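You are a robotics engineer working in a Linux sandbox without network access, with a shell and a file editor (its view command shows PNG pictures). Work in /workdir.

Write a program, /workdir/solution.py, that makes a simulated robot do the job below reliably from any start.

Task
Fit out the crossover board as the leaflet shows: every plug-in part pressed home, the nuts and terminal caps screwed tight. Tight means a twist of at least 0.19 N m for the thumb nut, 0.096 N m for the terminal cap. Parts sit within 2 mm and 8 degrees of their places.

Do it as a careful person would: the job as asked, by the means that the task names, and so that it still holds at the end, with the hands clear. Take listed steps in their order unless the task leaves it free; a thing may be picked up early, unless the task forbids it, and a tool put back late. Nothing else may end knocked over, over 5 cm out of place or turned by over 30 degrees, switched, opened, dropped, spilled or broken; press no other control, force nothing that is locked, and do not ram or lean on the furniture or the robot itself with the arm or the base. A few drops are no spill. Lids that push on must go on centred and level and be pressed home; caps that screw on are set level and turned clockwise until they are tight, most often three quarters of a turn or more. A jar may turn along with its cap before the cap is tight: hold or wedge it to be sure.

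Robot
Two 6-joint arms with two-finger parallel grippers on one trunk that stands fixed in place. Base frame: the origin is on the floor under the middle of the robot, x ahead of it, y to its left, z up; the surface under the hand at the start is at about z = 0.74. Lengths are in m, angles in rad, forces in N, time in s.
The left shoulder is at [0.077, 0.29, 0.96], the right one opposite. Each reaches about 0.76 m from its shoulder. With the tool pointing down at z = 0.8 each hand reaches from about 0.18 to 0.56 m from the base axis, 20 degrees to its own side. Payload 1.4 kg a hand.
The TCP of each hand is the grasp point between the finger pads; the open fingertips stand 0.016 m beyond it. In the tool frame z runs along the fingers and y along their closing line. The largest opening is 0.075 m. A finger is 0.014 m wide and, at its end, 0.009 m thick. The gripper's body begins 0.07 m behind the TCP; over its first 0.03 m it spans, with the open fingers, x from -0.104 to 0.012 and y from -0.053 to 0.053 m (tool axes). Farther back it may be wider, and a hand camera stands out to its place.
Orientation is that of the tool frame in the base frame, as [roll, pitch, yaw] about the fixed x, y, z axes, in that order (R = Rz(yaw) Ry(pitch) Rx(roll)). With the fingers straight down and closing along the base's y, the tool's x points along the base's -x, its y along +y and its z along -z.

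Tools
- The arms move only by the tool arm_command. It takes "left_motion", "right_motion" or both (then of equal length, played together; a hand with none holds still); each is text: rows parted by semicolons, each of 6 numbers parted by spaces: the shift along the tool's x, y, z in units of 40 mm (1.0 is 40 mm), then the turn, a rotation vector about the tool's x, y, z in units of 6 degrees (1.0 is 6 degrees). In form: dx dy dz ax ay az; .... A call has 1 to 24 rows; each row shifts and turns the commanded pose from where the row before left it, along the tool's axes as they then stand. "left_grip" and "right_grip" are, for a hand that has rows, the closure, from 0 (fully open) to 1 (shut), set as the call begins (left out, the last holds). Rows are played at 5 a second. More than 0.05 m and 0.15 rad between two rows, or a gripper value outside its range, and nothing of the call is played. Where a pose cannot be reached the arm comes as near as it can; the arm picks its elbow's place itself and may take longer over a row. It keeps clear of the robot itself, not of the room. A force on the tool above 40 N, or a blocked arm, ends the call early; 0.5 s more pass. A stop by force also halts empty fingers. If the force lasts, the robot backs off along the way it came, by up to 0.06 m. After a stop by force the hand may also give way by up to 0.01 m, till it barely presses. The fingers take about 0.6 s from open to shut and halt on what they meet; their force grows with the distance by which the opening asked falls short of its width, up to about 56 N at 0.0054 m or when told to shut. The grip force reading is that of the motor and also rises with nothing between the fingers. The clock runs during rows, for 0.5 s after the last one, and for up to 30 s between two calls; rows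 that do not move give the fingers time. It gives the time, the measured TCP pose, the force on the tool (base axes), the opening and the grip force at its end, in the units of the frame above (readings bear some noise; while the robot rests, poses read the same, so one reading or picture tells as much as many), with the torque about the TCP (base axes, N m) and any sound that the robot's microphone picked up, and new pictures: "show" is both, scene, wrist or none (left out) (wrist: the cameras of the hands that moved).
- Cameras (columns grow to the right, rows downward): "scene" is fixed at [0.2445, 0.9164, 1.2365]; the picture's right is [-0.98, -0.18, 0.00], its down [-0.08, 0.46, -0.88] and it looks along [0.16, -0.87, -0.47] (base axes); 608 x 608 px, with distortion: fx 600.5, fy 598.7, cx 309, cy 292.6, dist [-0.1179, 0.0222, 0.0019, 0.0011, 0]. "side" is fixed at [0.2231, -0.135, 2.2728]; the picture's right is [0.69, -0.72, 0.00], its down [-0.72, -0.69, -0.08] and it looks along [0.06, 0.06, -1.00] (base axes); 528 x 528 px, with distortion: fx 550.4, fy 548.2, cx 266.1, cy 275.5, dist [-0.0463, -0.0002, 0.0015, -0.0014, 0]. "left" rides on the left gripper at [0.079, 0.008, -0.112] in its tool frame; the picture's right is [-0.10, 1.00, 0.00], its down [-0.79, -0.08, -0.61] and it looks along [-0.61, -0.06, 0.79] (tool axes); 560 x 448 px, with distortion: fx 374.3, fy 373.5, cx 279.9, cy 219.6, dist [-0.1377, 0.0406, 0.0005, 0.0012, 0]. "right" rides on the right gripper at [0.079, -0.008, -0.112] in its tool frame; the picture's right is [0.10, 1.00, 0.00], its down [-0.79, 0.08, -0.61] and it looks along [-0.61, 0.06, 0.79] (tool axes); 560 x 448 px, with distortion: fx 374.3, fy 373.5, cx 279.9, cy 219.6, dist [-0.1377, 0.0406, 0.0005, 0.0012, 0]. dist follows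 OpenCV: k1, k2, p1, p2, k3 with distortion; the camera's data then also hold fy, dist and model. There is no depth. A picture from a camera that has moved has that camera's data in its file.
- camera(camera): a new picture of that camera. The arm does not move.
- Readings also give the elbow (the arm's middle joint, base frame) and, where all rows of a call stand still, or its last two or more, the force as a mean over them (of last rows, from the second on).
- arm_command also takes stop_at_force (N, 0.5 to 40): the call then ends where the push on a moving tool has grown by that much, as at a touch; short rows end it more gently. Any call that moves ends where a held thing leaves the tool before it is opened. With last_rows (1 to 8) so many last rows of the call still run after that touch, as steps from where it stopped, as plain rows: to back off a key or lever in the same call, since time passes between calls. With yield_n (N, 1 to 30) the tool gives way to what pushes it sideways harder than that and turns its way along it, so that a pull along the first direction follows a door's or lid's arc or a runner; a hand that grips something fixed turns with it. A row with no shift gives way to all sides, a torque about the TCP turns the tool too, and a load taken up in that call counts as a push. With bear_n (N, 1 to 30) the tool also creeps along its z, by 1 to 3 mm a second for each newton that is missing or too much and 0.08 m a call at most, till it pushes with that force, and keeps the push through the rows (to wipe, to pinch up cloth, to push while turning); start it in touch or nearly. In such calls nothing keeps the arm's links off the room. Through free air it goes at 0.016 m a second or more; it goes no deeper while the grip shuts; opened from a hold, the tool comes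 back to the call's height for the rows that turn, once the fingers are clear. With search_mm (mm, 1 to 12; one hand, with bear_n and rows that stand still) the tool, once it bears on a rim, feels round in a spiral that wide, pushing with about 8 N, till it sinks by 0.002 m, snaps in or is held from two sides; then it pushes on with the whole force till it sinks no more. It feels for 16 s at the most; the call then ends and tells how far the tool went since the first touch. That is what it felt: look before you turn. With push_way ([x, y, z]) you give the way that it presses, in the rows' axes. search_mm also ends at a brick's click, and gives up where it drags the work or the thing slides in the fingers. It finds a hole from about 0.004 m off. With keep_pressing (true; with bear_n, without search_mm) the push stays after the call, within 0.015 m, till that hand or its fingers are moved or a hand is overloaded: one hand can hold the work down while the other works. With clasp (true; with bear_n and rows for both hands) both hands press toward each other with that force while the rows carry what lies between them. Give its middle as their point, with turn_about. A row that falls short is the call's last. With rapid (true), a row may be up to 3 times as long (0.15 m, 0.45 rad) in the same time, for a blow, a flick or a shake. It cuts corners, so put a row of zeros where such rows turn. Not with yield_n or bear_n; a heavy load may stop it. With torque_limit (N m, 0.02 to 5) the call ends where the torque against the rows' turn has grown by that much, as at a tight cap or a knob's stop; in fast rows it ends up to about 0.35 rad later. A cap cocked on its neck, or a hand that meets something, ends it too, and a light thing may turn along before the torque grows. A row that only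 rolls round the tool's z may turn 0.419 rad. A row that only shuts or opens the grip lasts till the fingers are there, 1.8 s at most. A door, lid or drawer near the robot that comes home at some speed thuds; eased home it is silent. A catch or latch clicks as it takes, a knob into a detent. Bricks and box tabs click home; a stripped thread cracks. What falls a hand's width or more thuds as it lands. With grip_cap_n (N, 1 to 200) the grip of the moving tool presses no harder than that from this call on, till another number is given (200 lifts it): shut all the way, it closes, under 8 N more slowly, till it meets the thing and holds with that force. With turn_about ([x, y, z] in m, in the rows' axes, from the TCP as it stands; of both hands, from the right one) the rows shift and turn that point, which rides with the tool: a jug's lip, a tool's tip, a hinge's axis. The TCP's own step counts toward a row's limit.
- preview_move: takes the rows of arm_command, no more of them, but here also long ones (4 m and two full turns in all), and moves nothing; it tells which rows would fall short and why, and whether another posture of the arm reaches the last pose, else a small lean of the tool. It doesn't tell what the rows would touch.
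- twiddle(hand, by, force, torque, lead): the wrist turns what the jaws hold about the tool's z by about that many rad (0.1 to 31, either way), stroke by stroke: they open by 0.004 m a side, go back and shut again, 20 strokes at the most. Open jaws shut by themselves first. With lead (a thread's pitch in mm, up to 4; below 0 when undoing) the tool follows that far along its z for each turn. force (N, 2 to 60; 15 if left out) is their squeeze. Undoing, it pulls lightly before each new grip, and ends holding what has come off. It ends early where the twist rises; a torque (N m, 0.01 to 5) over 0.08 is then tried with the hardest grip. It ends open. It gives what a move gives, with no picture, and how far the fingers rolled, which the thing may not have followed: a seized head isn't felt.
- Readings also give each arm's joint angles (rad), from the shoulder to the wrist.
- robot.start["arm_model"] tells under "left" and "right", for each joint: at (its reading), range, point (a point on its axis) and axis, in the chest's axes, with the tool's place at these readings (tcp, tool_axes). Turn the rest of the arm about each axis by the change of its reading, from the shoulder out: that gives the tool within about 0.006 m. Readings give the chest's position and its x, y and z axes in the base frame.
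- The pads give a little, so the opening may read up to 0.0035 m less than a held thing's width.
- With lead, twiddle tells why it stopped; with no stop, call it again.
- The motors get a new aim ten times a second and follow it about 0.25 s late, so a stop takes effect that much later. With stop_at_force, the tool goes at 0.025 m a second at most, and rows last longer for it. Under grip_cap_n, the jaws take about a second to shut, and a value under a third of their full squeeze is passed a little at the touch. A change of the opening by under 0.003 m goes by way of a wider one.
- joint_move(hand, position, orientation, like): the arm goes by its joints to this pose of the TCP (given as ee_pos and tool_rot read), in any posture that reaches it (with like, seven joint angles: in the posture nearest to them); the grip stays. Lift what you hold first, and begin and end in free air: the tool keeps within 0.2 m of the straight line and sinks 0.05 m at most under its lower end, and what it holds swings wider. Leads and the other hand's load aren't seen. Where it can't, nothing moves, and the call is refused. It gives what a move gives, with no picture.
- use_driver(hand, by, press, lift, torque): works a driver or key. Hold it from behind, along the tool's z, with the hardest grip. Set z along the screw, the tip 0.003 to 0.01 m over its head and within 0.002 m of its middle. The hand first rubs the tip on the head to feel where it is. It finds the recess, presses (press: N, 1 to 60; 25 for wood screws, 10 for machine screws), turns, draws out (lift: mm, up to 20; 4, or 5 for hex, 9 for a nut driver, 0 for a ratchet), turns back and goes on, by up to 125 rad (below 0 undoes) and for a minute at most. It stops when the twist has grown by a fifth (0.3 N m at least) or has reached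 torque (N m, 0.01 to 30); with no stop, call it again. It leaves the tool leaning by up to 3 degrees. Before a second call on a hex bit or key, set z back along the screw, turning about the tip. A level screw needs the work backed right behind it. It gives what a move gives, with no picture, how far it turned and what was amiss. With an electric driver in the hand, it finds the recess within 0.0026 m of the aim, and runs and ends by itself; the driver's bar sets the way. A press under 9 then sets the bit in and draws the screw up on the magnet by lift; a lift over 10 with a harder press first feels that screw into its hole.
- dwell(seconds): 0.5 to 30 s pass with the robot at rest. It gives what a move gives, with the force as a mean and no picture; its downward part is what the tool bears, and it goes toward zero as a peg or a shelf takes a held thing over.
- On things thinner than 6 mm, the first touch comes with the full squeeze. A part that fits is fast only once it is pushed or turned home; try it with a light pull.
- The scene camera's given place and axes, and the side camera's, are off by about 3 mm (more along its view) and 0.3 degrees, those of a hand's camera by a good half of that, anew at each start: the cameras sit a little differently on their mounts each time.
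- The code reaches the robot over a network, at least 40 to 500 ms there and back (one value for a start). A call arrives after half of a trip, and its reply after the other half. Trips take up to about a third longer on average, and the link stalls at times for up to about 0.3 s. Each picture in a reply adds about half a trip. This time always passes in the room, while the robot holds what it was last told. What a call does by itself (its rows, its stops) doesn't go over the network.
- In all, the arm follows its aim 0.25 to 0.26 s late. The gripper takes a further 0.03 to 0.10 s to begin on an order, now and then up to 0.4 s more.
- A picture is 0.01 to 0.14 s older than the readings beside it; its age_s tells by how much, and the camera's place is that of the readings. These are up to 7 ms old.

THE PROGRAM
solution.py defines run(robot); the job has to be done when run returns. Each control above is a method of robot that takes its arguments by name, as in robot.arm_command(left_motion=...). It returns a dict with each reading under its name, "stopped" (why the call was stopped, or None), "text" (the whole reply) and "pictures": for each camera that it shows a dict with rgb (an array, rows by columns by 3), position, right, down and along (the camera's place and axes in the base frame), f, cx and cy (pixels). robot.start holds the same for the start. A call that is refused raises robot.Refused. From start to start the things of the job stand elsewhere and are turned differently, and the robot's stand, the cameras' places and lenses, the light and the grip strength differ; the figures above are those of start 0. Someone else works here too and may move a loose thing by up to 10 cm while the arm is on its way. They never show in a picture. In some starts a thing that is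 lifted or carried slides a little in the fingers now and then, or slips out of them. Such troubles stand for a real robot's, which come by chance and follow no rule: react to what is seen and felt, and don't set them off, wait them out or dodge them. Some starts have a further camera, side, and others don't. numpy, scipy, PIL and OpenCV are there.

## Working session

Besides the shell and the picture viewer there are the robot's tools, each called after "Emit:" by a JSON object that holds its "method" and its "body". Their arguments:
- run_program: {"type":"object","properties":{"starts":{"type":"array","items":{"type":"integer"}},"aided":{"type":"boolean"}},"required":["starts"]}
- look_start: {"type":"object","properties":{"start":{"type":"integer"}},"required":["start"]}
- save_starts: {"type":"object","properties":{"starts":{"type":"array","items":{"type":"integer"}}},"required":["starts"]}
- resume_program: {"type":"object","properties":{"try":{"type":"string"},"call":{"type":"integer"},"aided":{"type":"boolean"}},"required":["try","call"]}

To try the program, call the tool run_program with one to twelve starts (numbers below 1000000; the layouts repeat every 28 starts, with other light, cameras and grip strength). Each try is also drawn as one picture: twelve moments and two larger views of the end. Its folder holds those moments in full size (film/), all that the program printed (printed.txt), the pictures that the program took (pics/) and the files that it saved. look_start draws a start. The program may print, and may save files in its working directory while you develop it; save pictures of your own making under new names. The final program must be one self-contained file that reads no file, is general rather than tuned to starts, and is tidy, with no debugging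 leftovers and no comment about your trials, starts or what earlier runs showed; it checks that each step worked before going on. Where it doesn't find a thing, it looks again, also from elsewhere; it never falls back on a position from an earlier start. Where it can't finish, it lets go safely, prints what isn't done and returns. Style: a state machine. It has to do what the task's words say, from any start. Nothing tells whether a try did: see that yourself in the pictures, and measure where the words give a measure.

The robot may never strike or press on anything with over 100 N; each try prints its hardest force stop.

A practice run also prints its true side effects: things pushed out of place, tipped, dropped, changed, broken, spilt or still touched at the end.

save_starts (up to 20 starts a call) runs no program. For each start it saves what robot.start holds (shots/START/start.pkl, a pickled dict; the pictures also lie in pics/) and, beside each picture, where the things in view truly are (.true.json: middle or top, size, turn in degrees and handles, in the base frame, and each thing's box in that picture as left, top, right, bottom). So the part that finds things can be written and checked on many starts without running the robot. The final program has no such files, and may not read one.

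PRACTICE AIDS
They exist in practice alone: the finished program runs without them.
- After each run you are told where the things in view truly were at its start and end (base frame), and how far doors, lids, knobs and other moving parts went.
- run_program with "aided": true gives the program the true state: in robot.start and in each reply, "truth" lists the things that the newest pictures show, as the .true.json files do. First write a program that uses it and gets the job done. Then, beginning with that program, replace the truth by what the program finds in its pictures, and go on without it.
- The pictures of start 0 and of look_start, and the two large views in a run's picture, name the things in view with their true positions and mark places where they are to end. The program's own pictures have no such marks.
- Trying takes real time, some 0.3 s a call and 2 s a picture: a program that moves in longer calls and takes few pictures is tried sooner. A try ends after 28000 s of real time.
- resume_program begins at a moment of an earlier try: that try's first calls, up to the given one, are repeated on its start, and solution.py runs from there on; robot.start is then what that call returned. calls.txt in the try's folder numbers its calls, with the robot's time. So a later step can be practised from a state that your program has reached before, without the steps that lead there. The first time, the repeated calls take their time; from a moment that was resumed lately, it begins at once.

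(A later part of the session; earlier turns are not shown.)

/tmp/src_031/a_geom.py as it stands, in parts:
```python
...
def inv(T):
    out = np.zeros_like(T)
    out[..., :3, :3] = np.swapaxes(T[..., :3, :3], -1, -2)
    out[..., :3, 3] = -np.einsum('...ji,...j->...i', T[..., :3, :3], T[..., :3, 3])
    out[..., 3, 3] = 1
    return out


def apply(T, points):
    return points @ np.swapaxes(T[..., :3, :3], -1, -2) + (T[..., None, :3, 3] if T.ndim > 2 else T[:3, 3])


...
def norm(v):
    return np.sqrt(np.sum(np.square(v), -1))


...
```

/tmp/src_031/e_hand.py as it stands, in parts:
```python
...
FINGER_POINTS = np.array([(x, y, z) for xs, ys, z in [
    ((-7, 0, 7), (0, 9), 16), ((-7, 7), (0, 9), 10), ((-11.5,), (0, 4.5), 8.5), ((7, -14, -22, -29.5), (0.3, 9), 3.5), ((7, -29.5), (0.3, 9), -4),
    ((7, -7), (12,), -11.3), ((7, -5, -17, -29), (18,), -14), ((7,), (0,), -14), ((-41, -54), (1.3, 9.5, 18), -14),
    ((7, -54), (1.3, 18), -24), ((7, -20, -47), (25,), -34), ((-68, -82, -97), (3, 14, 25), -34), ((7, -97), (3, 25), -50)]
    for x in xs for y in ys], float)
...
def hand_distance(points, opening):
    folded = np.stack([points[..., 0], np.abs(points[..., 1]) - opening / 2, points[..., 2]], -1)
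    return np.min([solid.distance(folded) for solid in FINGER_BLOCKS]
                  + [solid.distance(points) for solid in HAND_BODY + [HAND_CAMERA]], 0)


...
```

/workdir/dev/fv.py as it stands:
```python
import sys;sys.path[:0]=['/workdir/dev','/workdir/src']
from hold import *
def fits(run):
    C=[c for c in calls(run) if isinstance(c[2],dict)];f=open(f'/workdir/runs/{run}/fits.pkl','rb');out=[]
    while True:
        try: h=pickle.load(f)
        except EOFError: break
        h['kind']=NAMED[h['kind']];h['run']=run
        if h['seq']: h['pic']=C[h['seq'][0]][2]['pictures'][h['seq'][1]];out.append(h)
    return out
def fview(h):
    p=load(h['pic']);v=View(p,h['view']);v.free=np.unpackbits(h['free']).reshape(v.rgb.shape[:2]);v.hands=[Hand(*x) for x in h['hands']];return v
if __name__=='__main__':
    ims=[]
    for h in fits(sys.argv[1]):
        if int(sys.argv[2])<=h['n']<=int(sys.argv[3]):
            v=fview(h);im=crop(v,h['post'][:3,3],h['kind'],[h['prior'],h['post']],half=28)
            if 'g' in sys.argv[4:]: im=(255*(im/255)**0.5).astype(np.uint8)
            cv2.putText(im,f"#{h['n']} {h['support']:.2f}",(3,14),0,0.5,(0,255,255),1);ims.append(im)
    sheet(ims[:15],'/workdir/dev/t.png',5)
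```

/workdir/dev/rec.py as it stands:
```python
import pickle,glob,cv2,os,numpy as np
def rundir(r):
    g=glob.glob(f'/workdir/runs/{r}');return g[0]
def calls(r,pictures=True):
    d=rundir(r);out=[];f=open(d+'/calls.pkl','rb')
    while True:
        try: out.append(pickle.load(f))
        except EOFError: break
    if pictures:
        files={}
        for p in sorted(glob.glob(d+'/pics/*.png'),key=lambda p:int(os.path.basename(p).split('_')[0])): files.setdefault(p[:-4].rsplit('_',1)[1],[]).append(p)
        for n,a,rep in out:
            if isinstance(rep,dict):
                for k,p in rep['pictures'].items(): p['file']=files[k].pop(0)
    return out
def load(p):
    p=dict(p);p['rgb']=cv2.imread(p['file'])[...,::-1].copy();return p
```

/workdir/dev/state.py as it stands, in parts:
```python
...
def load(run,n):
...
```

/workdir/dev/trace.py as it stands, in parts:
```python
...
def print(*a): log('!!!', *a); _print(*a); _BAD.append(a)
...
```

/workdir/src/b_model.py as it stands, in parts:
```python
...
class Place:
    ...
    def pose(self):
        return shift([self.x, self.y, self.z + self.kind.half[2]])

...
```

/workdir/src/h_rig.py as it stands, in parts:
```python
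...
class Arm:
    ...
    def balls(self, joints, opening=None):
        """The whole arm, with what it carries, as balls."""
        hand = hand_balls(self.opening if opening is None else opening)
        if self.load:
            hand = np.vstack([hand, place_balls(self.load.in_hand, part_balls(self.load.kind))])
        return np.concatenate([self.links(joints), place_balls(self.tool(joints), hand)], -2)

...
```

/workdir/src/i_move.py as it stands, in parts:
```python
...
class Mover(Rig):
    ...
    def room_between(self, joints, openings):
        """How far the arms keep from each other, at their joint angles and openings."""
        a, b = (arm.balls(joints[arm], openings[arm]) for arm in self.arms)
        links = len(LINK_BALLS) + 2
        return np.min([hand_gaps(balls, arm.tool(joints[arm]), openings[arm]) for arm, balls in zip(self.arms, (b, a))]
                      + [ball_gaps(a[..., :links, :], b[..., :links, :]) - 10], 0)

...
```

```bash
cd /workdir; ls runs/032_start15 runs/032_start15/film; grep -n '!!!' runs/032_start15/log.txt; sed -n '/TIGHTEN thumb nut/,$p' runs/032_start15/log.txt | awk '/!!!/{c++} c<3' | cut -c1-200 | tail -90
```

```text
runs/032_start15:
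calls.pkl
calls.txt
film
film.png
fits.pkl
log.txt
pics
printed.txt
solution.py

runs/032_start15/film:
00_0s.png
01_50s.png
02_104s.png
03_182s.png
04_289s.png
05_457s.png
06_746s.png
07_926s.png
08_1149s.png
09_1414s.png
10_1750s.png
11_2111s.png
70:!!! FIT: a move was stopped in row 16 (left hand): the held thing left the tool; the commanded pose is now the measured one
166:!!! TIGHTEN: the thumb nut does not get tight
171:!!! TIGHTEN: the thumb nut does not sit as it should
411:!!! DECIDE: an arm has been held up on its way
417:!!! EXAMINE: a move was refused: row 1 steps farther than a row can; nothing moved
423:!!! EXAMINE: an arm has been held up on its way
429:!!! EXAMINE: a move was refused: row 1 steps farther than a row can; nothing moved
433:!!! SET_DOWN: a move was refused: row 1 steps farther than a row can; nothing moved
439:!!! EXAMINE: a move was refused: row 1 steps farther than a row can; nothing moved
444:!!! EXAMINE: an arm has been held up on its way
449:!!! EXAMINE: an arm has been held up on its way
554:!!! FIT: the cement resistor has moved in the fingers
    pick left closing [-0.0, -1.0, 0.0] z [0.98, -0.0, -0.2] at [-11.0, 0.0, 8.3] down -0.98
    refit #519 0.85 [0.1, 0.0, -0.3, -0.4, 0.1, 0.0]
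    took #526 left [31.0, 31.0] 29.5
    refit #527 0.68 [-0.0, 0.0, -0.7, 0.2, -0.8, -0.2]
      hold 0.65   [-0.3, 0.0, -0.4, 0.0, -0.0, -0.0] TRUE [-0.4, 0.8, 1.6] yaw -0 tilt 90 vs 90
#527 t1587 cpu39 DECIDE 
    pass closing [-1.0, 0.0, 0.0] z [0.0, 0.42, -0.91] at [-0.0, -3.3, 16.6]
    refit #529 0.74 [0.2, -0.0, -0.2, 0.1, -1.1, -0.1]
      hold 0.68   [-0.0, -0.0, -0.1, 0.0, -0.2, -0.0] TRUE [-0.2, 0.8, 1.5] yaw -0 tilt 47 vs 47
    refit #529 0.69 [-0.5, 0.3, 0.3, 0.3, 0.1, 0.0]
    took #539 right [16.0, 16.0] 14.6
    refit #541 0.73 [0.1, 0.3, -0.4, -0.6, 0.1, -0.0]
      hold 0.7   [0.1, -0.0, -0.1, -0.2, -0.0, 0.0] TRUE [-0.7, 0.1, 0.8] yaw -0 tilt 47 vs 46
#541 t1612 cpu39 DECIDE 
#541 t1612 cpu39 FIT 
    refit #544 0.73 [0.0, 0.3, -0.3, -1.4, 0.1, -0.0]
      hold 0.67   [0.1, 0.1, 0.2, -0.1, 0.0, 0.0] TRUE [-0.4, -0.6, 1.1] yaw -0 tilt 0 vs 0
    hover right learned True trim [-0.0, -0.2, -0.2, 0.0, 0.1, -0.0] tool z [0.0, 0.42, -0.91]
    touch #545 aim [0.0, 0.0, 0.0] got [-0.9, 1.2, 0.1] z 5.8 TRUE [0.8, -1.2, 1.5] yaw -0 tilt 1 vs 0
    #546 ['heard: snap'] 
      press True [0.3, -0.1, -0.1] z 0.1 TRUE [-0.4, 0.2, 1.1] yaw 0 tilt 0 vs 0
    release right off [0.4, -0.1, -0.1] tool x [-0.0, -0.91, -0.42] z [0.0, 0.42, -0.91]
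    seen film c True 1 0.74 0.93 [0.1, 0.1, -0.4] h 0.0 TRUE [-0.1, 0.0, 1.3] yaw -0 tilt 0 vs 0
#550 t1631 cpu39 LOCATE box capacitor
    measure box capacitor 2 True [-121.3, 154.1, -10.0] up [-1.0, -0.01, -0.01] score 1.76  oriented
#553 t1639 cpu40 PICK 
    pick left closing [-0.0, -0.23, 0.97] z [1.0, -0.08, -0.01] at [-11.7, -1.1, -4.3] down -1.0
    refit #554 0.77 [-0.0, -0.4, 0.2, 0.4, 0.0, -0.1]
    took #562 left [13.0, 33.4] 26.8
    refit #563 0.76 [-0.0, -1.7, 1.9, 11.5, -0.3, 0.1]
      hold 0.34 MOVED UNSTEADY [-0.0, -1.7, 1.9, 11.5, -0.3, 0.1] TRUE [0.2, -0.4, 1.4] yaw 0 tilt 90 vs 90
#563 t1662 cpu42 SET_DOWN 
    refit #565 0.72 [0.5, -0.5, -0.2, -0.3, 0.2, -0.7]
      hold 0.71   [0.0, -0.0, -0.2, -0.1, 0.0, -0.0] TRUE [-0.4, 0.7, 1.2] yaw 1 tilt 90 vs 90
    release left off [-59.3, 92.6, -31.6] tool x [-0.97, -0.22, -0.06] z [0.06, 0.02, -1.0]
    laid [-121.3, 207.6, -9.6]
#569 t1679 cpu48 LOCATE box capacitor
    measure box capacitor 2 True [-122.0, 207.8, -9.1] up [-1.0, -0.01, 0.0] score 1.66  oriented
#571 t1684 cpu48 PICK 
    pick left closing [-0.0, -1.0, 0.0] z [1.0, -0.0, -0.0] at [-10.6, 0.0, 0.0] down -1.0
    refit #572 0.82 [0.1, -1.2, 0.6, -0.2, 0.1, 0.0]
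    took #577 left [26.0, 26.0] 24.7
    refit #578 0.72 [0.7, -0.3, -0.2, -0.0, 0.3, 0.1]
      hold 0.7   [0.1, -0.2, 0.1, 0.0, 0.0, 0.0] TRUE [-0.3, -0.9, 0.9] yaw -0 tilt 90 vs 90
#578 t1700 cpu49 DECIDE 
    pass closing [-1.0, 0.0, 0.0] z [0.0, 0.42, -0.91] at [-0.0, -3.4, 16.8]
    refit #580 0.82 [0.2, 0.0, -0.3, -0.0, -3.5, 0.0]
      hold 0.77   [0.0, 0.0, -0.0, -0.0, 0.2, 0.0] TRUE [0.5, 0.1, 0.2] yaw -0 tilt 48 vs 48
    refit #580 0.7 [0.0, -0.7, -0.3, 0.1, 0.1, 0.0]
    took #586 right [13.0, 13.0] 11.8
    refit #588 0.77 [0.5, 1.8, -0.4, 2.3, -0.0, 0.3]
      hold 0.63 MOVED UNSTEADY [0.5, 1.8, -0.4, 2.3, -0.0, 0.3] TRUE [-0.5, -0.4, 1.1] yaw 2 tilt 48 vs 49
#588 t1719 cpu49 EXAMINE 
    refit #591 0.79 [0.0, 0.9, -0.7, 0.6, 0.1, -0.1]
      hold 0.73   [0.0, 0.0, -0.0, 0.2, 0.0, -0.0] TRUE [-0.2, -0.7, 1.4] yaw 2 tilt 68 vs 68
    refit #591 0.79 [1.2, -0.4, 1.0, -2.2, -0.1, 0.0]
    refit #591 0.65 [-0.2, 0.2, -0.6, -0.6, -0.1, -0.1]
      hold 0.63   [0.1, -0.2, -0.4, -0.2, 0.0, -0.0] TRUE [0.8, -0.6, 1.1] yaw -0 tilt 68 vs 69
      top [4.0, -0.7]
    examined [0.1, -0.6, 0.6, -2.2, 0.1, -0.1]
#591 t1724 cpu50 DECIDE 
#591 t1724 cpu50 FIT 
    refit #593 0.84 [-0.0, 0.7, -0.5, 0.1, 0.1, -0.1]
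      hold 0.84   [-0.0, 0.0, -0.1, 0.0, 0.0, -0.0] TRUE [-0.9, -0.0, 0.4] yaw 0 tilt 0 vs 0
    hover right learned True trim [0.1, -0.5, -0.2, 0.1, 0.1, 0.1] tool z [0.0, 0.42, -0.91]
    touch #594 aim [0.0, 0.0, 0.0] got [0.4, 0.7, -0.1] z 6.8 TRUE [-0.5, 0.3, 1.0] yaw 0 tilt 0 vs 0
    #595 ['heard: snap'] 
      press True [0.4, -1.0, -0.0] z -0.1 TRUE [-0.5, 1.1, 0.9] yaw -0 tilt 1 vs 1
    release right off [0.5, -0.9, 0.1] tool x [-0.0, -0.91, -0.41] z [0.0, 0.41, -0.91]
    seen box ca True 1 0.71 0.51 [0.2, -0.2, -0.3] h 0.0 TRUE [-0.1, 0.1, 0.8] yaw -0 tilt 0 vs 0
#599 t1744 cpu50 LOCATE can capacitor
    measure can capacitor 2 True [181.0, 414.5, -4.9] up [0.94, 0.34, 0.01] score 1.63  
#602 t1753 cpu51 PICK 
    pick left closing [0.34, -0.94, -0.0] z [-0.82, -0.3, 0.49] at [9.2, 3.3, -15.9] down -0.87
    refit #604 0.76 [0.1, -0.5, -0.4, -0.0, -0.1, -0.0]
    took #614 left [22.0, 22.0] 20.2
    refit #615 0.69 [0.3, 0.1, 0.4, 0.0, -0.5, -0.0]
      hold 0.68   [0.4, 0.1, 0.2, 0.0, -0.1, -0.0] TRUE [0.6, -0.5, 0.7] yaw -1 tilt 90 vs 90
#615 t1779 cpu53 EXAMINE 
    refit #619 0.69 [0.0, -0.0, -0.4, -0.1, -0.6, -0.0]
      hold 0.68   [-0.1, -0.1, -0.1, -0.1, -0.2, -0.0] TRUE [0.3, -0.0, 2.3] yaw -23 tilt 110 vs 111
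    refit #619 0.75 [0.4, 1.4, 0.0, 0.1, -0.0, 0.0]
      roll (0.59, np.float64(5.5), 'TRUE [0.0, -0.7, 1.0] yaw -8 tilt 110 vs 111')
    refit #621 0.69 [0.1, 0.0, -0.3, 0.1, -0.7, -0.0]
      hold 0.67   [-0.0, 0.0, -0.0, 0.0, -0.1, -0.0] TRUE [-0.9, -0.0, 2.4] yaw -13 tilt 108 vs 108
    refit #621 0.7 [0.4, 1.3, 0.4, 0.3, -0.2, -0.0]
      roll (0.55, np.float64(9.0), 'TRUE [-1.2, -1.1, 1.6] yaw 2 tilt 108 vs 108')
    examined [-0.1, -0.0, -0.1, -0.0, -0.3, 7.2]
#621 t1791 cpu55 DECIDE 
    pass closing [0.17, -0.98, 0.0] z [-0.2, -0.04, -0.98] at [0.3, 0.1, 20.7]
```

```bash
cd /workdir; sed -n '55,80p;140,185p;400,455p' runs/032_start15/log.txt | cut -c1-190
```

```text
    release right off [-2.0, 0.9, 0.1] tool x [0.79, -0.61, 0.01] z [0.01, -0.01, -1.0]
    seen small  True 1 0.77 0.8 [0.2, -0.4, 0.2] h 0.0 TRUE [0.3, -0.0, 0.8] yaw 27 tilt 0 vs 0
#106 t275 cpu14 LOCATE thumb nut
      top [28.9, 15.7, 15.8]
    measure thumb nut 2 True [-74.0, -352.6, -8.4] up [0.0, -0.0, 1.0] score 1.31  oriented
#109 t282 cpu15 PICK 
    pick left closing [0.97, 0.26, 0.0] z [0.17, -0.62, -0.77] at [-2.9, 10.9, 13.4] down -0.77
    refit #112 0.73 [-2.8, 4.6, -1.4, 0.1, -0.0, -0.1]
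    settle #117 [0.6, -0.5, 1.7]
    took #119 left [26.0, 26.0] 23.6
    refit #120 0.81 [0.4, -0.7, 0.4, 2.1, 0.7, 0.0]
      hold 0.71   [0.2, -0.2, 0.5, 0.3, 0.1, -0.0] TRUE [3.1, -4.2, 1.7] yaw -55 tilt 2 vs 1
#120 t302 cpu15 DECIDE 
#120 t302 cpu15 FIT 
    #122 [] stopped in row 16 (left hand): the held thing left the tool; the commanded pose is now the measured one
!!! FIT: a move was stopped in row 16 (left hand): the held thing left the tool; the commanded pose is now the measured one
#122 t308 cpu15 RECOVER 
#123 t309 cpu15 SEARCH thumb nut
    stock 6 [('link p', [-117.0, 2.0], 2.4), ('red te', [126.0, -195.0], 2.3), ('thumb ', [17.0, -40.0], 2.1), ('black ', [42.0, -221.0], 2.2)]
#133 t329 cpu18 LOCATE thumb nut
      top [33.3, 16.0, 16.9]
    measure thumb nut 2 True [154.1, -40.8, -10.1] up [-0.0, -0.01, 1.0] score 1.78  oriented
#136 t339 cpu18 PICK 
    pick left closing [0.71, 0.71, 0.0] z [0.35, -0.35, -0.87] at [-5.8, 5.8, 14.3] down -0.87
    refit #137 0.85 [-0.3, -0.4, 0.0, -0.1, 0.0, -0.1]
    settle #142 [2.2, -0.5, 3.5]
    took #262 left [26.0, 26.0] 24.8
    refit #263 0.72 [0.7, -0.4, 0.1, -1.6, -1.6, 0.0]
      hold 0.62   [0.4, -0.2, 0.4, -0.1, -0.1, -0.0] TRUE [-0.7, 0.2, 5.1] yaw 76 tilt 180 vs 1
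#263 t815 cpu24 EXAMINE 
    refit #266 0.72 [0.1, -0.2, -0.3, -1.4, -1.2, -0.0]
      hold 0.62   [-0.0, -0.1, 0.0, -0.0, -0.0, -0.0] TRUE [0.2, 3.5, 3.1] yaw 57 tilt 126 vs 54
    refit #266 0.6 [0.5, -0.7, 4.3, 0.4, 0.4, 0.0]
      top [25.0, 24.1, 14.1]
    refit #269 0.65 [0.0, 0.0, -0.1, -1.0, -0.7, -0.0]
      hold 0.57   [-0.0, -0.0, -0.0, -0.0, 0.0, 0.0] TRUE [1.7, 3.3, 2.6] yaw 66 tilt 122 vs 58
    refit #269 0.65 [0.5, -0.3, 0.4, 0.2, 0.1, -0.0]
      top [24.9, 18.8, 28.0]
    examined [-0.1, -0.1, -0.0, -0.0, 0.0, -0.0]
#269 t827 cpu25 DECIDE 
#269 t827 cpu25 FIT 
    refit #272 0.67 [0.1, -0.2, -0.2, -1.3, -1.4, -0.0]
      hold 0.62   [0.1, -0.1, 0.1, 0.1, 0.1, 0.0] TRUE [-0.0, -0.7, 4.5] yaw 76 tilt 180 vs 0
    hover left learned True trim [-0.0, 0.3, -0.3, -0.1, -0.0, -0.0] tool z [0.07, 0.17, -0.98]
    touch #273 aim [0.0, 0.0, 0.0] got [0.7, 0.7, -0.3] z -3.8 TRUE [-0.1, -0.3, 5.0] yaw 76 tilt 179 vs 1
    swing #275 left 202.5 got 202.1 z 20.7 tilt -0.98 op 24.8 
    release left off [1.0, -0.7, -4.3] tool x [0.69, 0.7, -0.19] z [-0.14, -0.14, -0.98]
    seen thumb  True 1 0.72 0.73 [0.6, -0.2, -0.9] h -3.8 TRUE [1.0, 0.1, 4.0] yaw 54 tilt 180 vs 0
#278 t857 cpu25 TIGHTEN thumb nut
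    swing #286 left 202.5 got 202.5 z 20.7 tilt -0.98 op 32.3 
      wrench #287 False 0.4 F 52.3
      wrench #290 False 0.36 F 49.3
!!! TIGHTEN: the thumb nut does not get tight
#291 t898 cpu25 RECOVER 
#293 t901 cpu25 TIGHTEN thumb nut
    seen thumb  False 2 0.63 0.52 [-0.5, 0.0, -3.3] h 0.0 TRUE [-1.0, 0.0, 0.2] yaw 55 tilt 180 vs 0
    seen thumb  False 3 0.58 0.76 [-0.5, -0.2, -2.6] h 0.0 TRUE [-1.0, 0.0, 0.2] yaw 55 tilt 180 vs 0
!!! TIGHTEN: the thumb nut does not sit as it should
#299 t915 cpu26 RECOVER 
#300 t917 cpu26 LOCATE thumb nut
    short #302 left 6.2 [2.0, 5.0, -13.0, 11.0, 1.0, -4.0]
      top [21.3, 16.8, 22.7]
    measure thumb nut 2 True [54.9, -61.0, 12.0] up [-1.0, 0.0, -0.0] score 1.02 rough 
      top [26.6, 28.4, 29.3]
    measure thumb nut 3 True [54.7, -55.2, 24.4] up [-0.04, 0.02, -1.0] score 1.38  
#303 t925 cpu28 PICK 
    pick right closing [-0.26, 0.97, 0.0] z [0.04, 0.01, 1.0] at [-0.4, -0.1, -12.5] down -1.0
    refit #305 0.77 [-0.1, 0.0, -0.1, 0.0, -0.0, 0.0]
    took #314 right [26.0, 26.0] 24.4
    refit #315 0.66 [0.1, 0.0, -0.1, -0.2, 0.9, -0.0]
      hold 0.7   [-0.2, -0.1, -0.2, 0.0, -0.1, 0.0] TRUE [-0.3, 0.4, 0.9] yaw -3 tilt 180 vs 177
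#315 t947 cpu29 EXAMINE 
    refit #619 0.69 [0.0, -0.0, -0.4, -0.1, -0.6, -0.0]
      hold 0.68   [-0.1, -0.1, -0.1, -0.1, -0.2, -0.0] TRUE [0.3, -0.0, 2.3] yaw -23 tilt 110 vs 111
    refit #619 0.75 [0.4, 1.4, 0.0, 0.1, -0.0, 0.0]
      roll (0.59, np.float64(5.5), 'TRUE [0.0, -0.7, 1.0] yaw -8 tilt 110 vs 111')
    refit #621 0.69 [0.1, 0.0, -0.3, 0.1, -0.7, -0.0]
      hold 0.67   [-0.0, 0.0, -0.0, 0.0, -0.1, -0.0] TRUE [-0.9, -0.0, 2.4] yaw -13 tilt 108 vs 108
    refit #621 0.7 [0.4, 1.3, 0.4, 0.3, -0.2, -0.0]
      roll (0.55, np.float64(9.0), 'TRUE [-1.2, -1.1, 1.6] yaw 2 tilt 108 vs 108')
    examined [-0.1, -0.0, -0.1, -0.0, -0.3, 7.2]
#621 t1791 cpu55 DECIDE 
    pass closing [0.17, -0.98, 0.0] z [-0.2, -0.04, -0.98] at [0.3, 0.1, 20.7]
!!! DECIDE: an arm has been held up on its way
#622 t1798 cpu56 RECOVER 
#623 t1800 cpu56 EXAMINE 
    anchor #623 left [-136.0, 19.0, 3.0, 16.0, 157.0, 15.0]
REFUSED joint_move it found no way there; nothing moved
REFUSED arm_command row 1 steps farther than a row can; nothing moved
!!! EXAMINE: a move was refused: row 1 steps farther than a row can; nothing moved
#623 t1800 cpu56 RECOVER 
#624 t1802 cpu56 EXAMINE 
    anchor #624 left [-5.0, 14.0, 3.0, 9.0, 9.0, 9.0]
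REFUSED joint_move it found no way there; nothing moved
    #625 ['left hand out of reach, approached as far as the arm can: row 16 (row 16: the arm would meet the other arm; short by 0.004 m and 0.087 rad)'] 
!!! EXAMINE: an arm has been held up on its way
#625 t1807 cpu56 RECOVER 
#626 t1808 cpu56 EXAMINE 
    anchor #626 left [-11.0, 234.0, -207.0, -174.0, -26.0, -401.0]
REFUSED joint_move it found no way there; nothing moved
REFUSED arm_command row 1 steps farther than a row can; nothing moved
!!! EXAMINE: a move was refused: row 1 steps farther than a row can; nothing moved
#626 t1808 cpu56 RECOVER 
#627 t1811 cpu56 SET_DOWN 
REFUSED arm_command row 1 steps farther than a row can; nothing moved
!!! SET_DOWN: a move was refused: row 1 steps farther than a row can; nothing moved
#627 t1811 cpu83 RECOVER 
#628 t1840 cpu83 EXAMINE 
    anchor #628 left [-5.0, 13.0, -10.0, -4.0, -5.0, -4.0]
REFUSED joint_move it found no way there; nothing moved
REFUSED arm_command row 1 steps farther than a row can; nothing moved
!!! EXAMINE: a move was refused: row 1 steps farther than a row can; nothing moved
#628 t1840 cpu83 RECOVER 
#629 t1842 cpu83 EXAMINE 
    anchor #629 left [-5.0, 13.0, -9.0, -5.0, -5.0, -4.0]
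REFUSED joint_move it found no way there; nothing moved
!!! EXAMINE: an arm has been held up on its way
#630 t1845 cpu84 RECOVER 
#631 t1847 cpu84 EXAMINE 
    anchor #631 left [52.0, -44.0, -7.0, 57.0, -70.0, 88.0]
REFUSED joint_move it found no way there; nothing moved
!!! EXAMINE: an arm has been held up on its way
#632 t1850 cpu84 RECOVER 
#633 t1852 cpu84 SET_DOWN 
    anchor #633 left [5.0, -29.0, 30.0, 53.0, -150.0, -18.0]
    refit #636 0.72 [0.2, -0.0, 0.3, -0.3, 1.1, 0.0]
      hold 0.66   [0.1, -0.0, 0.0, -0.1, 0.3, 0.0] TRUE [0.4, -0.0, 1.4] yaw -0 tilt 89 vs 90
    release left off [-55.9, -104.8, -25.4] tool x [-0.25, 0.83, -0.49] z [0.1, -0.48, -0.87]
```

```bash
cd /workdir; python - <<'E'
import sys;sys.path[:0]=['dev','src']
from rec import calls
import numpy as np
np.set_printoptions(precision=2,suppress=True,linewidth=200)
C=calls('032_start15');n=-1
for name,a,r in C:
    if isinstance(r,dict): n+=1
    if 621<=n<=626:
        print('---',n,name,{k:(v if 'motion' not in k else (len(v.split(';')),np.array(v.split(';')[0].split(),float))) for k,v in a.items()})
        print(r if isinstance(r,str) else '\n'.join(l for l in r['text'].splitlines() if any(w in l for w in('angles','stop','reach','ee_pos','force:','block')))[:900])
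E
python dev/fv.py 032_start15 255 330
```

```text
--- 621 camera {'camera': 'left'}

--- 622 arm_command {'show': 'none', 'left_motion': (23, array([ 0.12,  0.14,  0.06, -0.23,  0.24,  0.71]))}
left_ee_pos: [0.4194, -0.0298, 0.8899]
left_wrist_force: [11.9, 19.4, 1.9]
left_grasp_force: 53.1
left_joint angles: [0.635, 0.396, 0.0, 1.946, -0.031, 1.138, -0.459]
right_ee_pos: [0.3553, -0.0399, 0.9413]
right_wrist_force: [-12.3, -15.9, -0.8]
right_grasp_force: 0.1
right_joint angles: [0.623, 0.127, 0.0, 2.838, -1.129, 1.587, 1.888]
--- 623 dwell {'seconds': 0.6}
left_ee_pos: [0.4192, -0.0298, 0.8898]
left_wrist_force: [11.9, 19.3, 0.9]
left_mean force: [12.25, 18.75, 1.01]
left_grasp_force: 53.0
left_joint angles: [0.635, 0.396, 0.0, 1.946, -0.031, 1.138, -0.459]
right_ee_pos: [0.3552, -0.0399, 0.9411]
right_wrist_force: [-12.9, -16.5, -1.4]
right_mean force: [-12.29, -16.51, -0.85]
right_grasp_force: 0.0
right_joint angles: [0.623, 0.127, 0.0, 2.838, -1.129, 1.587, 1.888]
--- 623 joint_move {'hand': 'left', 'position': [0.41919999999999996, -0.02980000000000001, 0.8898], 'like': [0.635, 0.396, 0.0, 1.946, -0.031, 1.138, -0.459], 'orientation': [3.021, 0.9079999999999999, 1.7940000000000003]}
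REFUSED it found no way there; nothing moved
--- 623 arm_command {'show': 'wrist', 'right_grip': 0.0, 'left_motion': (14, array([ 0.17,  0.1 , -0.25,  0.07,  0.06, -0.74])), 'right_motion': (14, array([-0.55, -0.81,  0.05,  0.77, -1.28, -0.08]))}
REFUSED row 1 steps farther than a row can; nothing moved
--- 624 dwell {'seconds': 0.6}
left_ee_pos: [0.4191, -0.03, 0.8897]
left_wrist_force: [11.8, 18.9, 0.5]
left_mean force: [12.29, 18.77, 1.06]
left_grasp_force: 52.7
left_joint angles: [0.637, 0.396, 0.0, 1.946, -0.031, 1.138, -0.459]
right_ee_pos: [0.3551, -0.04, 0.941]
right_wrist_force: [-12.5, -16.5, -0.9]
right_mean force: [-12.3, -16.57, -0.55]
right_grasp_force: 0.1
right_joint angles: [0.623, 0.127, 0.0, 2.838, -1.129, 1.587, 1.888]
--- 624 joint_move {'hand': 'left', 'position': [0.41910000000000003, -0.030000000000000058, 0.8897000000000002], 'like': [0.637, 0.396, 0.0, 1.946, -0.031, 1.138, -0.459], 'orientation': [3.0209999999999995, 0.9080000000000004, 1.794]}
REFUSED it found no way there; nothing moved
--- 625 arm_command {'show': 'none', 'left_motion': (21, array([-0.15,  0.11, -0.73, -0.13, -0.14,  0.02]))}
left_ee_pos: [0.3606, -0.0552, 0.8763]
left_wrist_force: [6.3, 12.7, -1.3]
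left_grasp_force: 52.7
left_joint angles: [0.66, 0.398, 0.0, 2.107, -0.143, 1.213, 1.175]
left hand out of reach, approached as far as the arm can: row 16 (row 16: the arm would meet the other arm; short by 0.004 m and 0.087 rad)
right_ee_pos: [0.3581, -0.0409, 0.9389]
right_wrist_force: [-7.4, -12.5, 2.1]
right_grasp_force: 0.0
right_joint angles: [0.625, 0.126, 0.0, 2.831, -1.115, 1.609, 1.862]
--- 626 dwell {'seconds': 0.6}
left_ee_pos: [0.3604, -0.0554, 0.8764]
left_wrist_force: [6.4, 12.5, -2.1]
left_mean force: [6.65, 12.59, -1.35]
left_grasp_force: 52.8
left_joint angles: [0.661, 0.398, 0.0, 2.107, -0.143, 1.213, 1.175]
right_ee_pos: [0.3582, -0.0409, 0.939]
right_wrist_force: [-7.4, -11.9, 1.8]
right_mean force: [-7.69, -12.36, 1.66]
right_grasp_force: 0.0
right_joint angles: [0.625, 0.126, 0.0, 2.831, -1.115, 1.609, 1.862]
--- 626 joint_move {'hand': 'left', 'position': [0.3604, -0.05539999999999992, 0.8764000000000001], 'like': [0.661, 0.398, 0.0, 2.107, -0.143, 1.213, 1.175], 'orientation': [-2.3020000000000005, 0.040000000000000036, -2.758]}
REFUSED it found no way there; nothing moved
--- 626 arm_command {'show': 'wrist', 'right_grip': 0.0, 'left_motion': (9, array([-0.13,  0.04, -0.05,  0.27,  0.19, -0.33])), 'right_motion': (9, array([-0.9 , -0.5 , -0.17,  0.94, -1.5 , -0.61]))}
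REFUSED row 1 steps farther than a row can; nothing moved
```

View /workdir/dev/t.png

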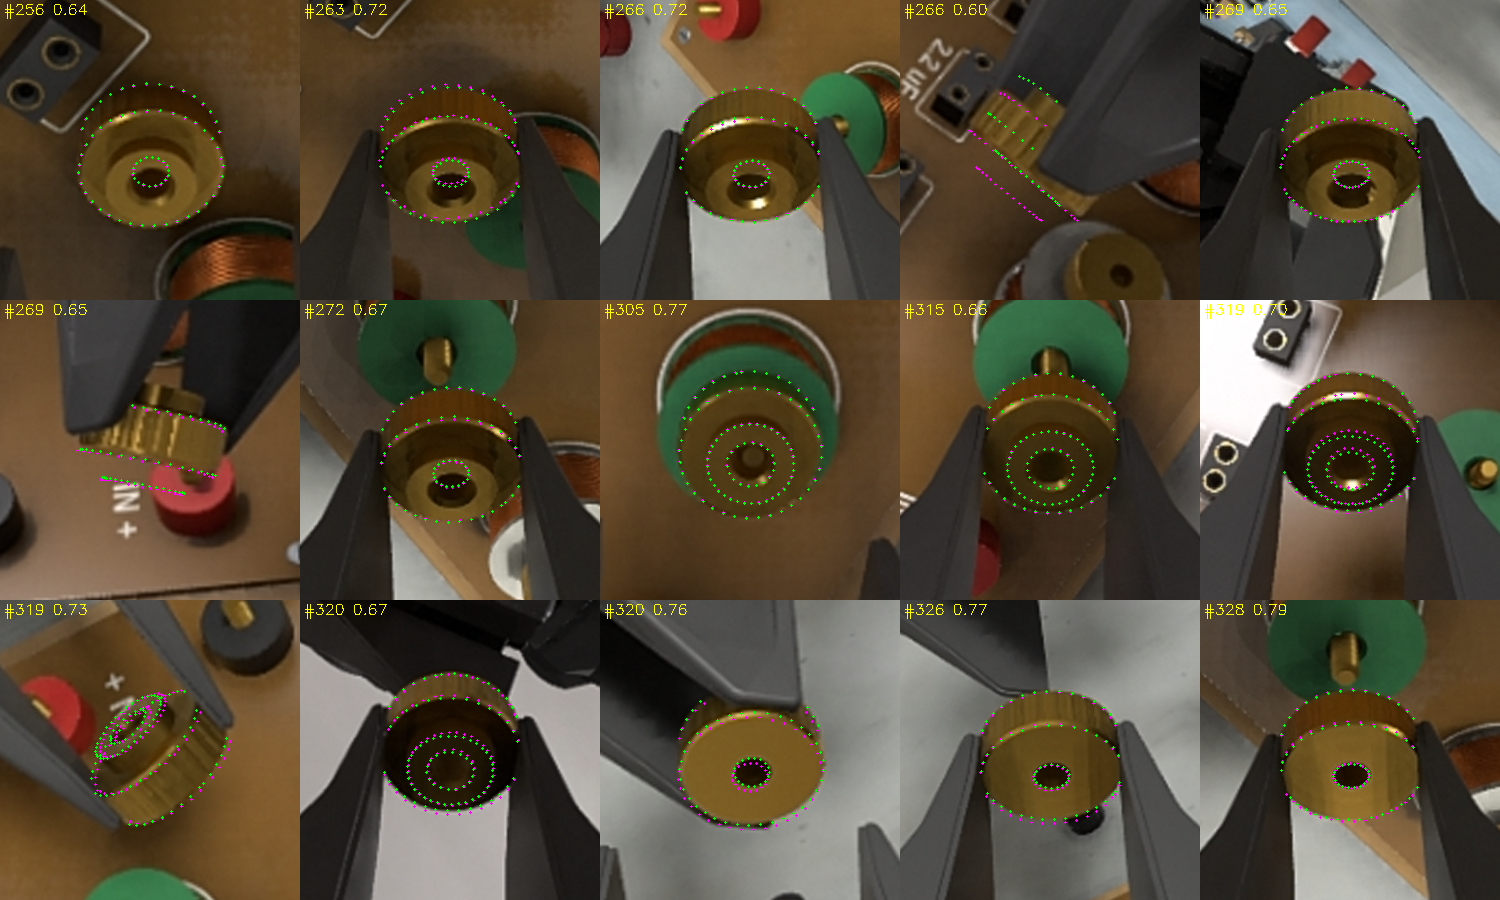

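```bash
cd /workdir; cat dev/state.py | head -50; cat src/e_hand.py src/g_space.py
```

```text
"""Replay a run and pickle the rig's state (at calls, or on entering methods) so it can be loaded under the current sources."""
import sys,pickle,io,copy,numpy as np
sys.path[:0]=['/workdir/dev','/workdir/src']
def save(run,uptos,methods=()):
    import replay as RP
    def prepare(S,R):
        def hook(cls,name,always):
            old=getattr(cls,name)
            def new(self,*a,**k):
                if always or R.n in uptos: dump(self,R.n,name*always,a if always else ())
                return old(self,*a,**k)
            setattr(cls,name,new)
        hook(S.Rig,'call',False);hook(S.Mover,'picture',False)
        for name in methods: hook(S.Fitter,name,True)
    def dump(m,n,name,a):
        d={k:v for k,v in m.__dict__.items() if k not in('robot','reply')};d['args']=a
        pickle.dump(d,open(f'/tmp/state_{run.split("_")[0]}_{run.split("start")[1]}_{n}{name}.pkl','wb'));print('saved',n,name,flush=True)
    RP.replay(run,max(uptos),prepare=prepare)
def load(run,n):
    import n_main as N, replay as RP,os
    class U(pickle.Unpickler):
        def find_class(s,mod,name): return getattr(N,name) if mod=='sol' else super().find_class(mod,name)
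    f=f'/tmp/state_{run.split("_")[0]}_{run.split("start")[1]}_{n}.pkl'
    d=U(open(f if os.path.exists(f) else f'/tmp/state_{run[:3]}_{n}.pkl','rb')).load()
    m=N.Fitter.__new__(N.Fitter);m.__dict__.update(d);m.robot=RP.Replay(run) if os.path.exists(f'/workdir/runs/{run}/pics') else None
    def fix(x):
        if isinstance(x,N.Place): return next(q for q in N.PLACES if (q.x,q.y,q.z)==(x.x,x.y,x.z))
        if isinstance(x,N.Kind): return next(k for k in N.KINDS if k.name==x.name)
        if isinstance(x,N.Part): x.kind=fix(x.kind);x.place=fix(x.place)
        return x
    for p in m.parts+m.spares: fix(p)
    c=m.calibration
    if 'foot' not in c.arms['left']:
        old=N.inv(c.arms['base']);c.state=np.zeros(64);c.state[:2]=(old[:2,3]-c.USUAL[:2])/70;c.arms=c.unpack(c.state);c.fit(8)
    m.args=[fix(a) for a in d.get('args',())]
    return m
if __name__=='__main__': save(sys.argv[1],[int(a) for a in sys.argv[2:] if a.isdigit()],[a for a in sys.argv[2:] if not a.isdigit()])
from d_calib import *


# ----------------------------------------------------------------- the hand
# Tool frame, with a finger's y counted outwards from its pad. A finger looks like a wedge whose web sweeps back,
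# and needs the room of a stack of blocks.

OPEN = 75.0
FINGER_Z = np.array([-68, -52, -40, -20, -12, 0, 8, 14, 16.0])
FINGER_BACK = np.array([-100, -90, -59, -38, -30.5, -19.5, -12, -7, -6])
FINGER_INNER = np.array([4.5, 4.5, 3.6, 1.7, 1.2, 0.45, 0.1, 0.4, 0.9])
FINGER_OUTER = np.array([25, 24.8, 19.9, 11.5, 8.2, 5.5, 4.6, 3, 1.7])
FINGER_FRONT, FINGER_TIP = 6.0, 16.0
HAND_BODY = [block((-104, 9), (-45, 45), (-98, -61)), block((-76, -12), (-32, 32), (-200, -98), True)]
HAND_CAMERA = block((0, 104), (-24, 24), (-142, -100))
FINGER_BLOCKS = [block((-7, 7), (0, 9), (-14, 16)), block((-29.5, 7), (0.3, 9), (-14, 3.5)), block((-7, 7), (0, 12), (-14, -11.3)),
                 block((-54, 7), (1.3, 18), (-34, -14)), block((-97, 7), (3, 25), (-62, -34)),
                 Solid(shift([-8.6, 2.5, 6.2]) @ turn(1, 42 * DEG), [3.8, 2.5, 7.5])]
FINGER_POINTS = np.array([(x, y, z) for xs, ys, z in [
    ((-7, 0, 7), (0, 9), 16), ((-7, 7), (0, 9), 10), ((-11.5,), (0, 4.5), 8.5), ((7, -14, -22, -29.5), (0.3, 9), 3.5), ((7, -29.5), (0.3, 9), -4),
    ((7, -7), (12,), -11.3), ((7, -5, -17, -29), (18,), -14), ((7,), (0,), -14), ((-41, -54), (1.3, 9.5, 18), -14),
    ((7, -54), (1.3, 18), -24), ((7, -20, -47), (25,), -34), ((-68, -82, -97), (3, 14, 25), -34), ((7, -97), (3, 25), -50)]
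    for x in xs for y in ys], float)
BODY_BALLS = np.array([(x, y, -80, 21) for x in (-88, -60, -32, -6) for y in (-32, 0, 32)]
                      + [(-44, 0, -122, 34), (25, 0, -122, 12), (52, 0, -122, 14), (79, 0, -124, 23)], float)


def hand_balls(opening):
    """The hand as balls: rows of x, y, z and radius."""
    finger = np.c_[FINGER_POINTS + [0, opening / 2, 0], np.zeros(len(FINGER_POINTS))]
    return np.vstack([finger, finger * [1, -1, 1, 1], BODY_BALLS])


def wedge_distance(points, opening):
    x, z, out = points[..., 0], points[..., 2], np.abs(points[..., 1]) - opening / 2
    return np.max([x - FINGER_FRONT, 0.7 * (np.interp(z, FINGER_Z, FINGER_BACK) - x), z - FINGER_TIP, FINGER_Z[0] - z,
                   -out, 0.93 * (out - np.interp(z, FINGER_Z, FINGER_OUTER))], 0)


def hand_distance(points, opening):
    folded = np.stack([points[..., 0], np.abs(points[..., 1]) - opening / 2, points[..., 2]], -1)
    return np.min([solid.distance(folded) for solid in FINGER_BLOCKS]
                  + [solid.distance(points) for solid in HAND_BODY + [HAND_CAMERA]], 0)


class Hand:
    """A hand at some pose, as a thing that hides others."""

    def __init__(self, pose, opening):
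        self.pose, self.opening = pose, opening

    def hides(self, eye, points, margin=0.0):
        back = inv(self.pose)
        eye, points = apply(back, eye), apply(back, points)
        steps = np.cumsum(np.geomspace(1, 6, 45))
        along = np.minimum(steps, norm(eye - points)[..., None] - 30)
        way = points[..., None, :] + unit(eye - points)[..., None, :] * along[..., None]
        hidden = np.any(wedge_distance(way, self.opening + 2) < margin + 0.6, -1)
        return hidden | np.any([solid.hides(eye, points, margin) for solid in HAND_BODY], 0)


def hand_mask(view, mount, opening):
    """Which pixels of a hand's camera look past that hand."""
    rings = [[(x, opening / 2 + y, z) for x in (FINGER_FRONT, back) for y in (0, outer)]
             for z, back, outer in zip(FINGER_Z, FINGER_BACK, FINGER_OUTER)]
    pieces = [np.array(a + b) * [1, sign, 1] for a, b in zip(rings, rings[1:]) for sign in (1, -1)]
    pieces += [np.array([(x, y + step, z) for x in (7, -60) for step in (0, 15) for z in (-62, -95)], float)
               for y in range(-45, 45, 15)]
    covered = np.zeros(view.rgb.shape[:2], np.uint8)
    for piece in pieces:
        uv = view.pixels(apply(inv(mount), piece))
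        cv2.fillConvexPoly(covered, cv2.convexHull(uv[uv[:, 0] > -900].round().astype(np.int32)), 1)
    return 1 - cv2.dilate(covered, cv2.getStructuringElement(cv2.MORPH_ELLIPSE, (9, 9)))


def hand_outline(side, opening):
    """Strokes along the open hand's outline, as its own camera sees it."""
    strokes = []
    for sign in (1, -1):
        outer = np.c_[np.full(len(FINGER_Z), FINGER_FRONT), sign * (opening / 2 + FINGER_OUTER), FINGER_Z]
        inner = np.c_[FINGER_BACK, sign * (opening / 2 + FINGER_INNER), FINGER_Z]
        strokes += [stroke(line[k], line[k + 1], 8)[1:-1] for line, first in ((outer, 1), (inner, 3))
                    for k in range(first, 7)]
        strokes.append(stroke(*[[FINGER_FRONT, sign * (opening / 2 + y), 15.9] for y in (0.9, 1.7)]))
    mirror = [1, 1 if side == 'left' else -1, 1]
    ledges = [((6, 8, -63.05), (6, 14, -63.05)), ((6, 15, -63.05), (6, 21, -63.05)), ((3, -4, -72.1), (3, -16, -72.1))]
    return np.array(strokes + [stroke(a, b) * mirror for a, b in ledges])
from f_paint import *


# --------------------------------------------------------------- free space

TABLE_TOP = block((TABLE_FRONT - 5, 900), (-1500, 1500), (TABLE - 40, TABLE))
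BEAM = block((-200, 170), (-445, 445), (790, 860))
BACK_OF_BENCH = block((365, 700), (-900, 900), (TABLE, 110))
LINK_BALLS = [(0, 0.5, 42), (0, 1, 48), (1, 0.25, 40), (1, 0.5, 36), (1, 0.75, 36), (1, 1, 44), (2, 1, 40)]


def place_balls(pose, balls):
    centres = apply(pose, balls[..., :3])
    return np.concatenate([centres, np.broadcast_to(balls[..., 3:], centres.shape[:-1] + (1,))], -1)


def link_balls(joints):
    """An arm up to its wrist as balls, from the arm's base."""
    points = arm_points(joints)
    centres = [points[..., k, :] * (1 - share) + points[..., k + 1, :] * share for k, share, _ in LINK_BALLS]
    outward = -(turn(2, joints[..., 0]) @ turn(1, joints[..., 1:4].sum(-1)))[..., :3, 0]
    centres += [points[..., 3, :] + 72 * outward, 0.7 * points[..., 2, :] + 0.3 * points[..., 3, :] + 55 * outward]
    radii = np.array([ball[2] for ball in LINK_BALLS] + [44, 36])
    centres = np.stack(centres, -2)
    return np.concatenate([centres, np.broadcast_to(radii[:, None], centres.shape[:-1] + (1,))], -1)


def part_balls(kind):
    """Points on the corners, edges and pins of a part."""
    points = body_edges(kind)[0][:, -1]
    if kind.pitch:
        points = np.vstack([points, [[0, y, -kind.half[2] - PIN_LENGTH] for y in (kind.pitch / 2, -kind.pitch / 2)]])
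    return np.c_[points, np.ones(len(points))]


def gaps(balls, solids, reach=30.0):
    """The smallest distance of each set of balls from the solids, as far as reach."""
    flat = balls.reshape(-1, 4)
    best = np.full(len(flat), reach)
    low, high = (flat[:, :3] - flat[:, 3:] - reach).T.copy(), (flat[:, :3] + flat[:, 3:] + reach).T.copy()
    lowest, highest = low.min(1, initial=np.inf), high.max(1, initial=-np.inf)
    for solid in solids:
        bottom, top = solid.centre - solid.extent, solid.centre + solid.extent
        if np.all(lowest < top) and np.all(highest > bottom):
            near = np.flatnonzero((low[2] < top[2]) & (low[1] < top[1]) & (high[1] > bottom[1])
                                  & (low[0] < top[0]) & (high[0] > bottom[0]))
            best[near] = np.minimum(best[near], solid.distance(flat[near, :3]) - flat[near, 3])
    return best.reshape(balls.shape[:-1]).min(-1, initial=reach)


def ball_gaps(a, b):
    return (norm(a[..., :, None, :3] - b[..., None, :, :3]) - a[..., :, None, 3] - b[..., None, :, 3]).min((-1, -2))


def hand_gaps(balls, pose, opening):
    """The smallest distance of each set of balls from a hand."""
    return (hand_distance(apply(inv(pose), balls[..., :3]), opening) - balls[..., 3]).min(-1)


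def hands_gap(poses, opening, other_opening):
    """How far a hand keeps from the other one, for each pose of that in its own frame."""
    return np.minimum(hand_gaps(place_balls(poses, hand_balls(other_opening)), np.eye(4), opening),
                      hand_gaps(place_balls(inv(poses), hand_balls(opening)), np.eye(4), other_opening))


def interpolate(waypoints, step=0.07):
    """Joint angles in small steps along straight lines between the waypoints."""
    path = [waypoints[0][None]]
    for a, b in zip(waypoints, waypoints[1:]):
        path.append(np.linspace(a, b, int(np.max(np.abs(b - a) * [1.5, 1.5, 1.2, 0.8, 0.6, 0.4]) / step) + 2)[1:])
    return np.vstack(path)


def between(a, b, count):
    """Poses on the straight way from a to b, without a."""
    return a @ twist(np.linspace(0, 1, count + 1)[1:, None] * untwist(inv(a) @ b))
```

```bash
cd /workdir; python dev/state.py 032_start15 621 622 2>&1 | tail -3; cat > dev/t107.py <<'E'
import sys;sys.path[:0]=['/workdir/dev','/workdir/src']
import state,numpy as np
from n_main import *
np.set_printoptions(precision=1,suppress=True,linewidth=200)
m0=state.load('032_start15',621);m=state.load('032_start15',622)
for m in (m0,m):
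    L,R=m.arms
    print('room',m.room_between({a:a.joints for a in m.arms},{a:a.opening for a in m.arms}))
    for a in m.arms: print(a.side,a.joints*57.3,a.aim*57.3,a.pose[:3,3],a.pose[:3,2],a.pose[:3,0])
    for a,b in ((L,R),(R,L)):
        B=a.balls(a.joints);d=hand_distance(apply(inv(b.pose),B[:,:3]),b.opening)-B[:,3];k=np.argsort(d)[:4]
        print(a.side,'balls vs hand',k,d[k],apply(inv(b.pose),B[k,:3]))
    A,B=L.balls(L.joints),R.balls(R.joints);sel=np.r_[0:9,len(B)-16:len(B)];A=A[np.r_[0:9,9+2*len(FINGER_POINTS):25+2*len(FINGER_POINTS)]];B=B[sel]
    D=norm(A[:,None,:3]-B[None,:,:3])-A[:,None,3]-B[None,:,3];i=np.unravel_index(np.argsort(D.ravel())[:5],D.shape);print(i,D[i])
E
python dev/t107.py; ls runs/032_start15/pics | grep -E "^(62[0-9]|63)" | head
```

```text
saved 621 
DECIDE: an arm has been held up on its way
saved 622 
room 26.319719003173436
left [ -32.1   20.3  151.5  -74.8    5.3 -105.4] [-44.2  23.7 111.8  -1.   33.8  27.1] [ -2.8 -50.3 207.5] [ 0.8 -0.6 -0.1] [-0.5 -0.8  0.3]
right [ 37.    6.9 159.8 -67.7  -2.2 107.4] [ 37.3   6.7 159.3 -67.4  -1.9 107.5] [-50.  -87.4 216.9] [ 0.8  0.6 -0.1] [-0.6  0.8  0.2]
left balls vs hand [ 50  47 138  35] [26.9 28.  28.9 30.1] [[ 22.3 -38.5  38.1]
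 [ 14.3 -30.1  42. ]
 [ 99.1  -4.1 -48.1]
 [  4.8 -28.4  44.6]]
right balls vs hand [ 70  71 138  68] [27.2 28.5 30.  30.8] [[  32.2   41.8  -26.1]
 [  30.2   50.4  -27.7]
 [ 157.    13.7 -125.3]
 [  33.7   43.3  -19.5]]
(array([24, 24, 24, 23, 24]), array([24, 23, 19, 24, 18])) [32.5 50.4 65.2 68.2 68.7]
room -7.6206200507582835
left [-36.4  22.7 111.5  -1.8  24.9  26.3] [-44.2  23.7 111.8  -1.   33.8  27.1] [ 15.4 -98.7 137.3] [ 0.3 -0.7 -0.6] [-0.2  0.6 -0.8]
right [ 35.7   7.4 162.7 -64.9   0.9 108.3] [ 37.3   6.7 159.3 -67.4  -1.9 107.5] [ -48.5 -109.4  184.9] [ 0.8  0.5 -0.3] [-0.5  0.8  0.2]
left balls vs hand [126 115 123 112] [-6.7 -0.5  2.3  6.2] [[ 21.2  47.3  14.2]
 [-28.6  45.8   3. ]
 [ 10.7  70.7   3.1]
 [-23.3  34.1   8.6]]
right balls vs hand [10 18 14  9] [-7.7 -5.7 -5.7 -4.4] [[-68.7 -27.4 -53.9]
 [-65.8 -35.1 -66.7]
 [-63.4 -29.6 -66.7]
 [-61.2 -30.7 -50.2]]
(array([ 9, 12,  9, 12, 12]), array([20, 20, 17, 19, 17])) [51.  57.  58.8 66.7 66.9]
627_left.json
627_left.png
629_left.json
629_left.png
634_left.json
634_left.png
635_left.json
635_left.png
636_left.json
636_left.png
```

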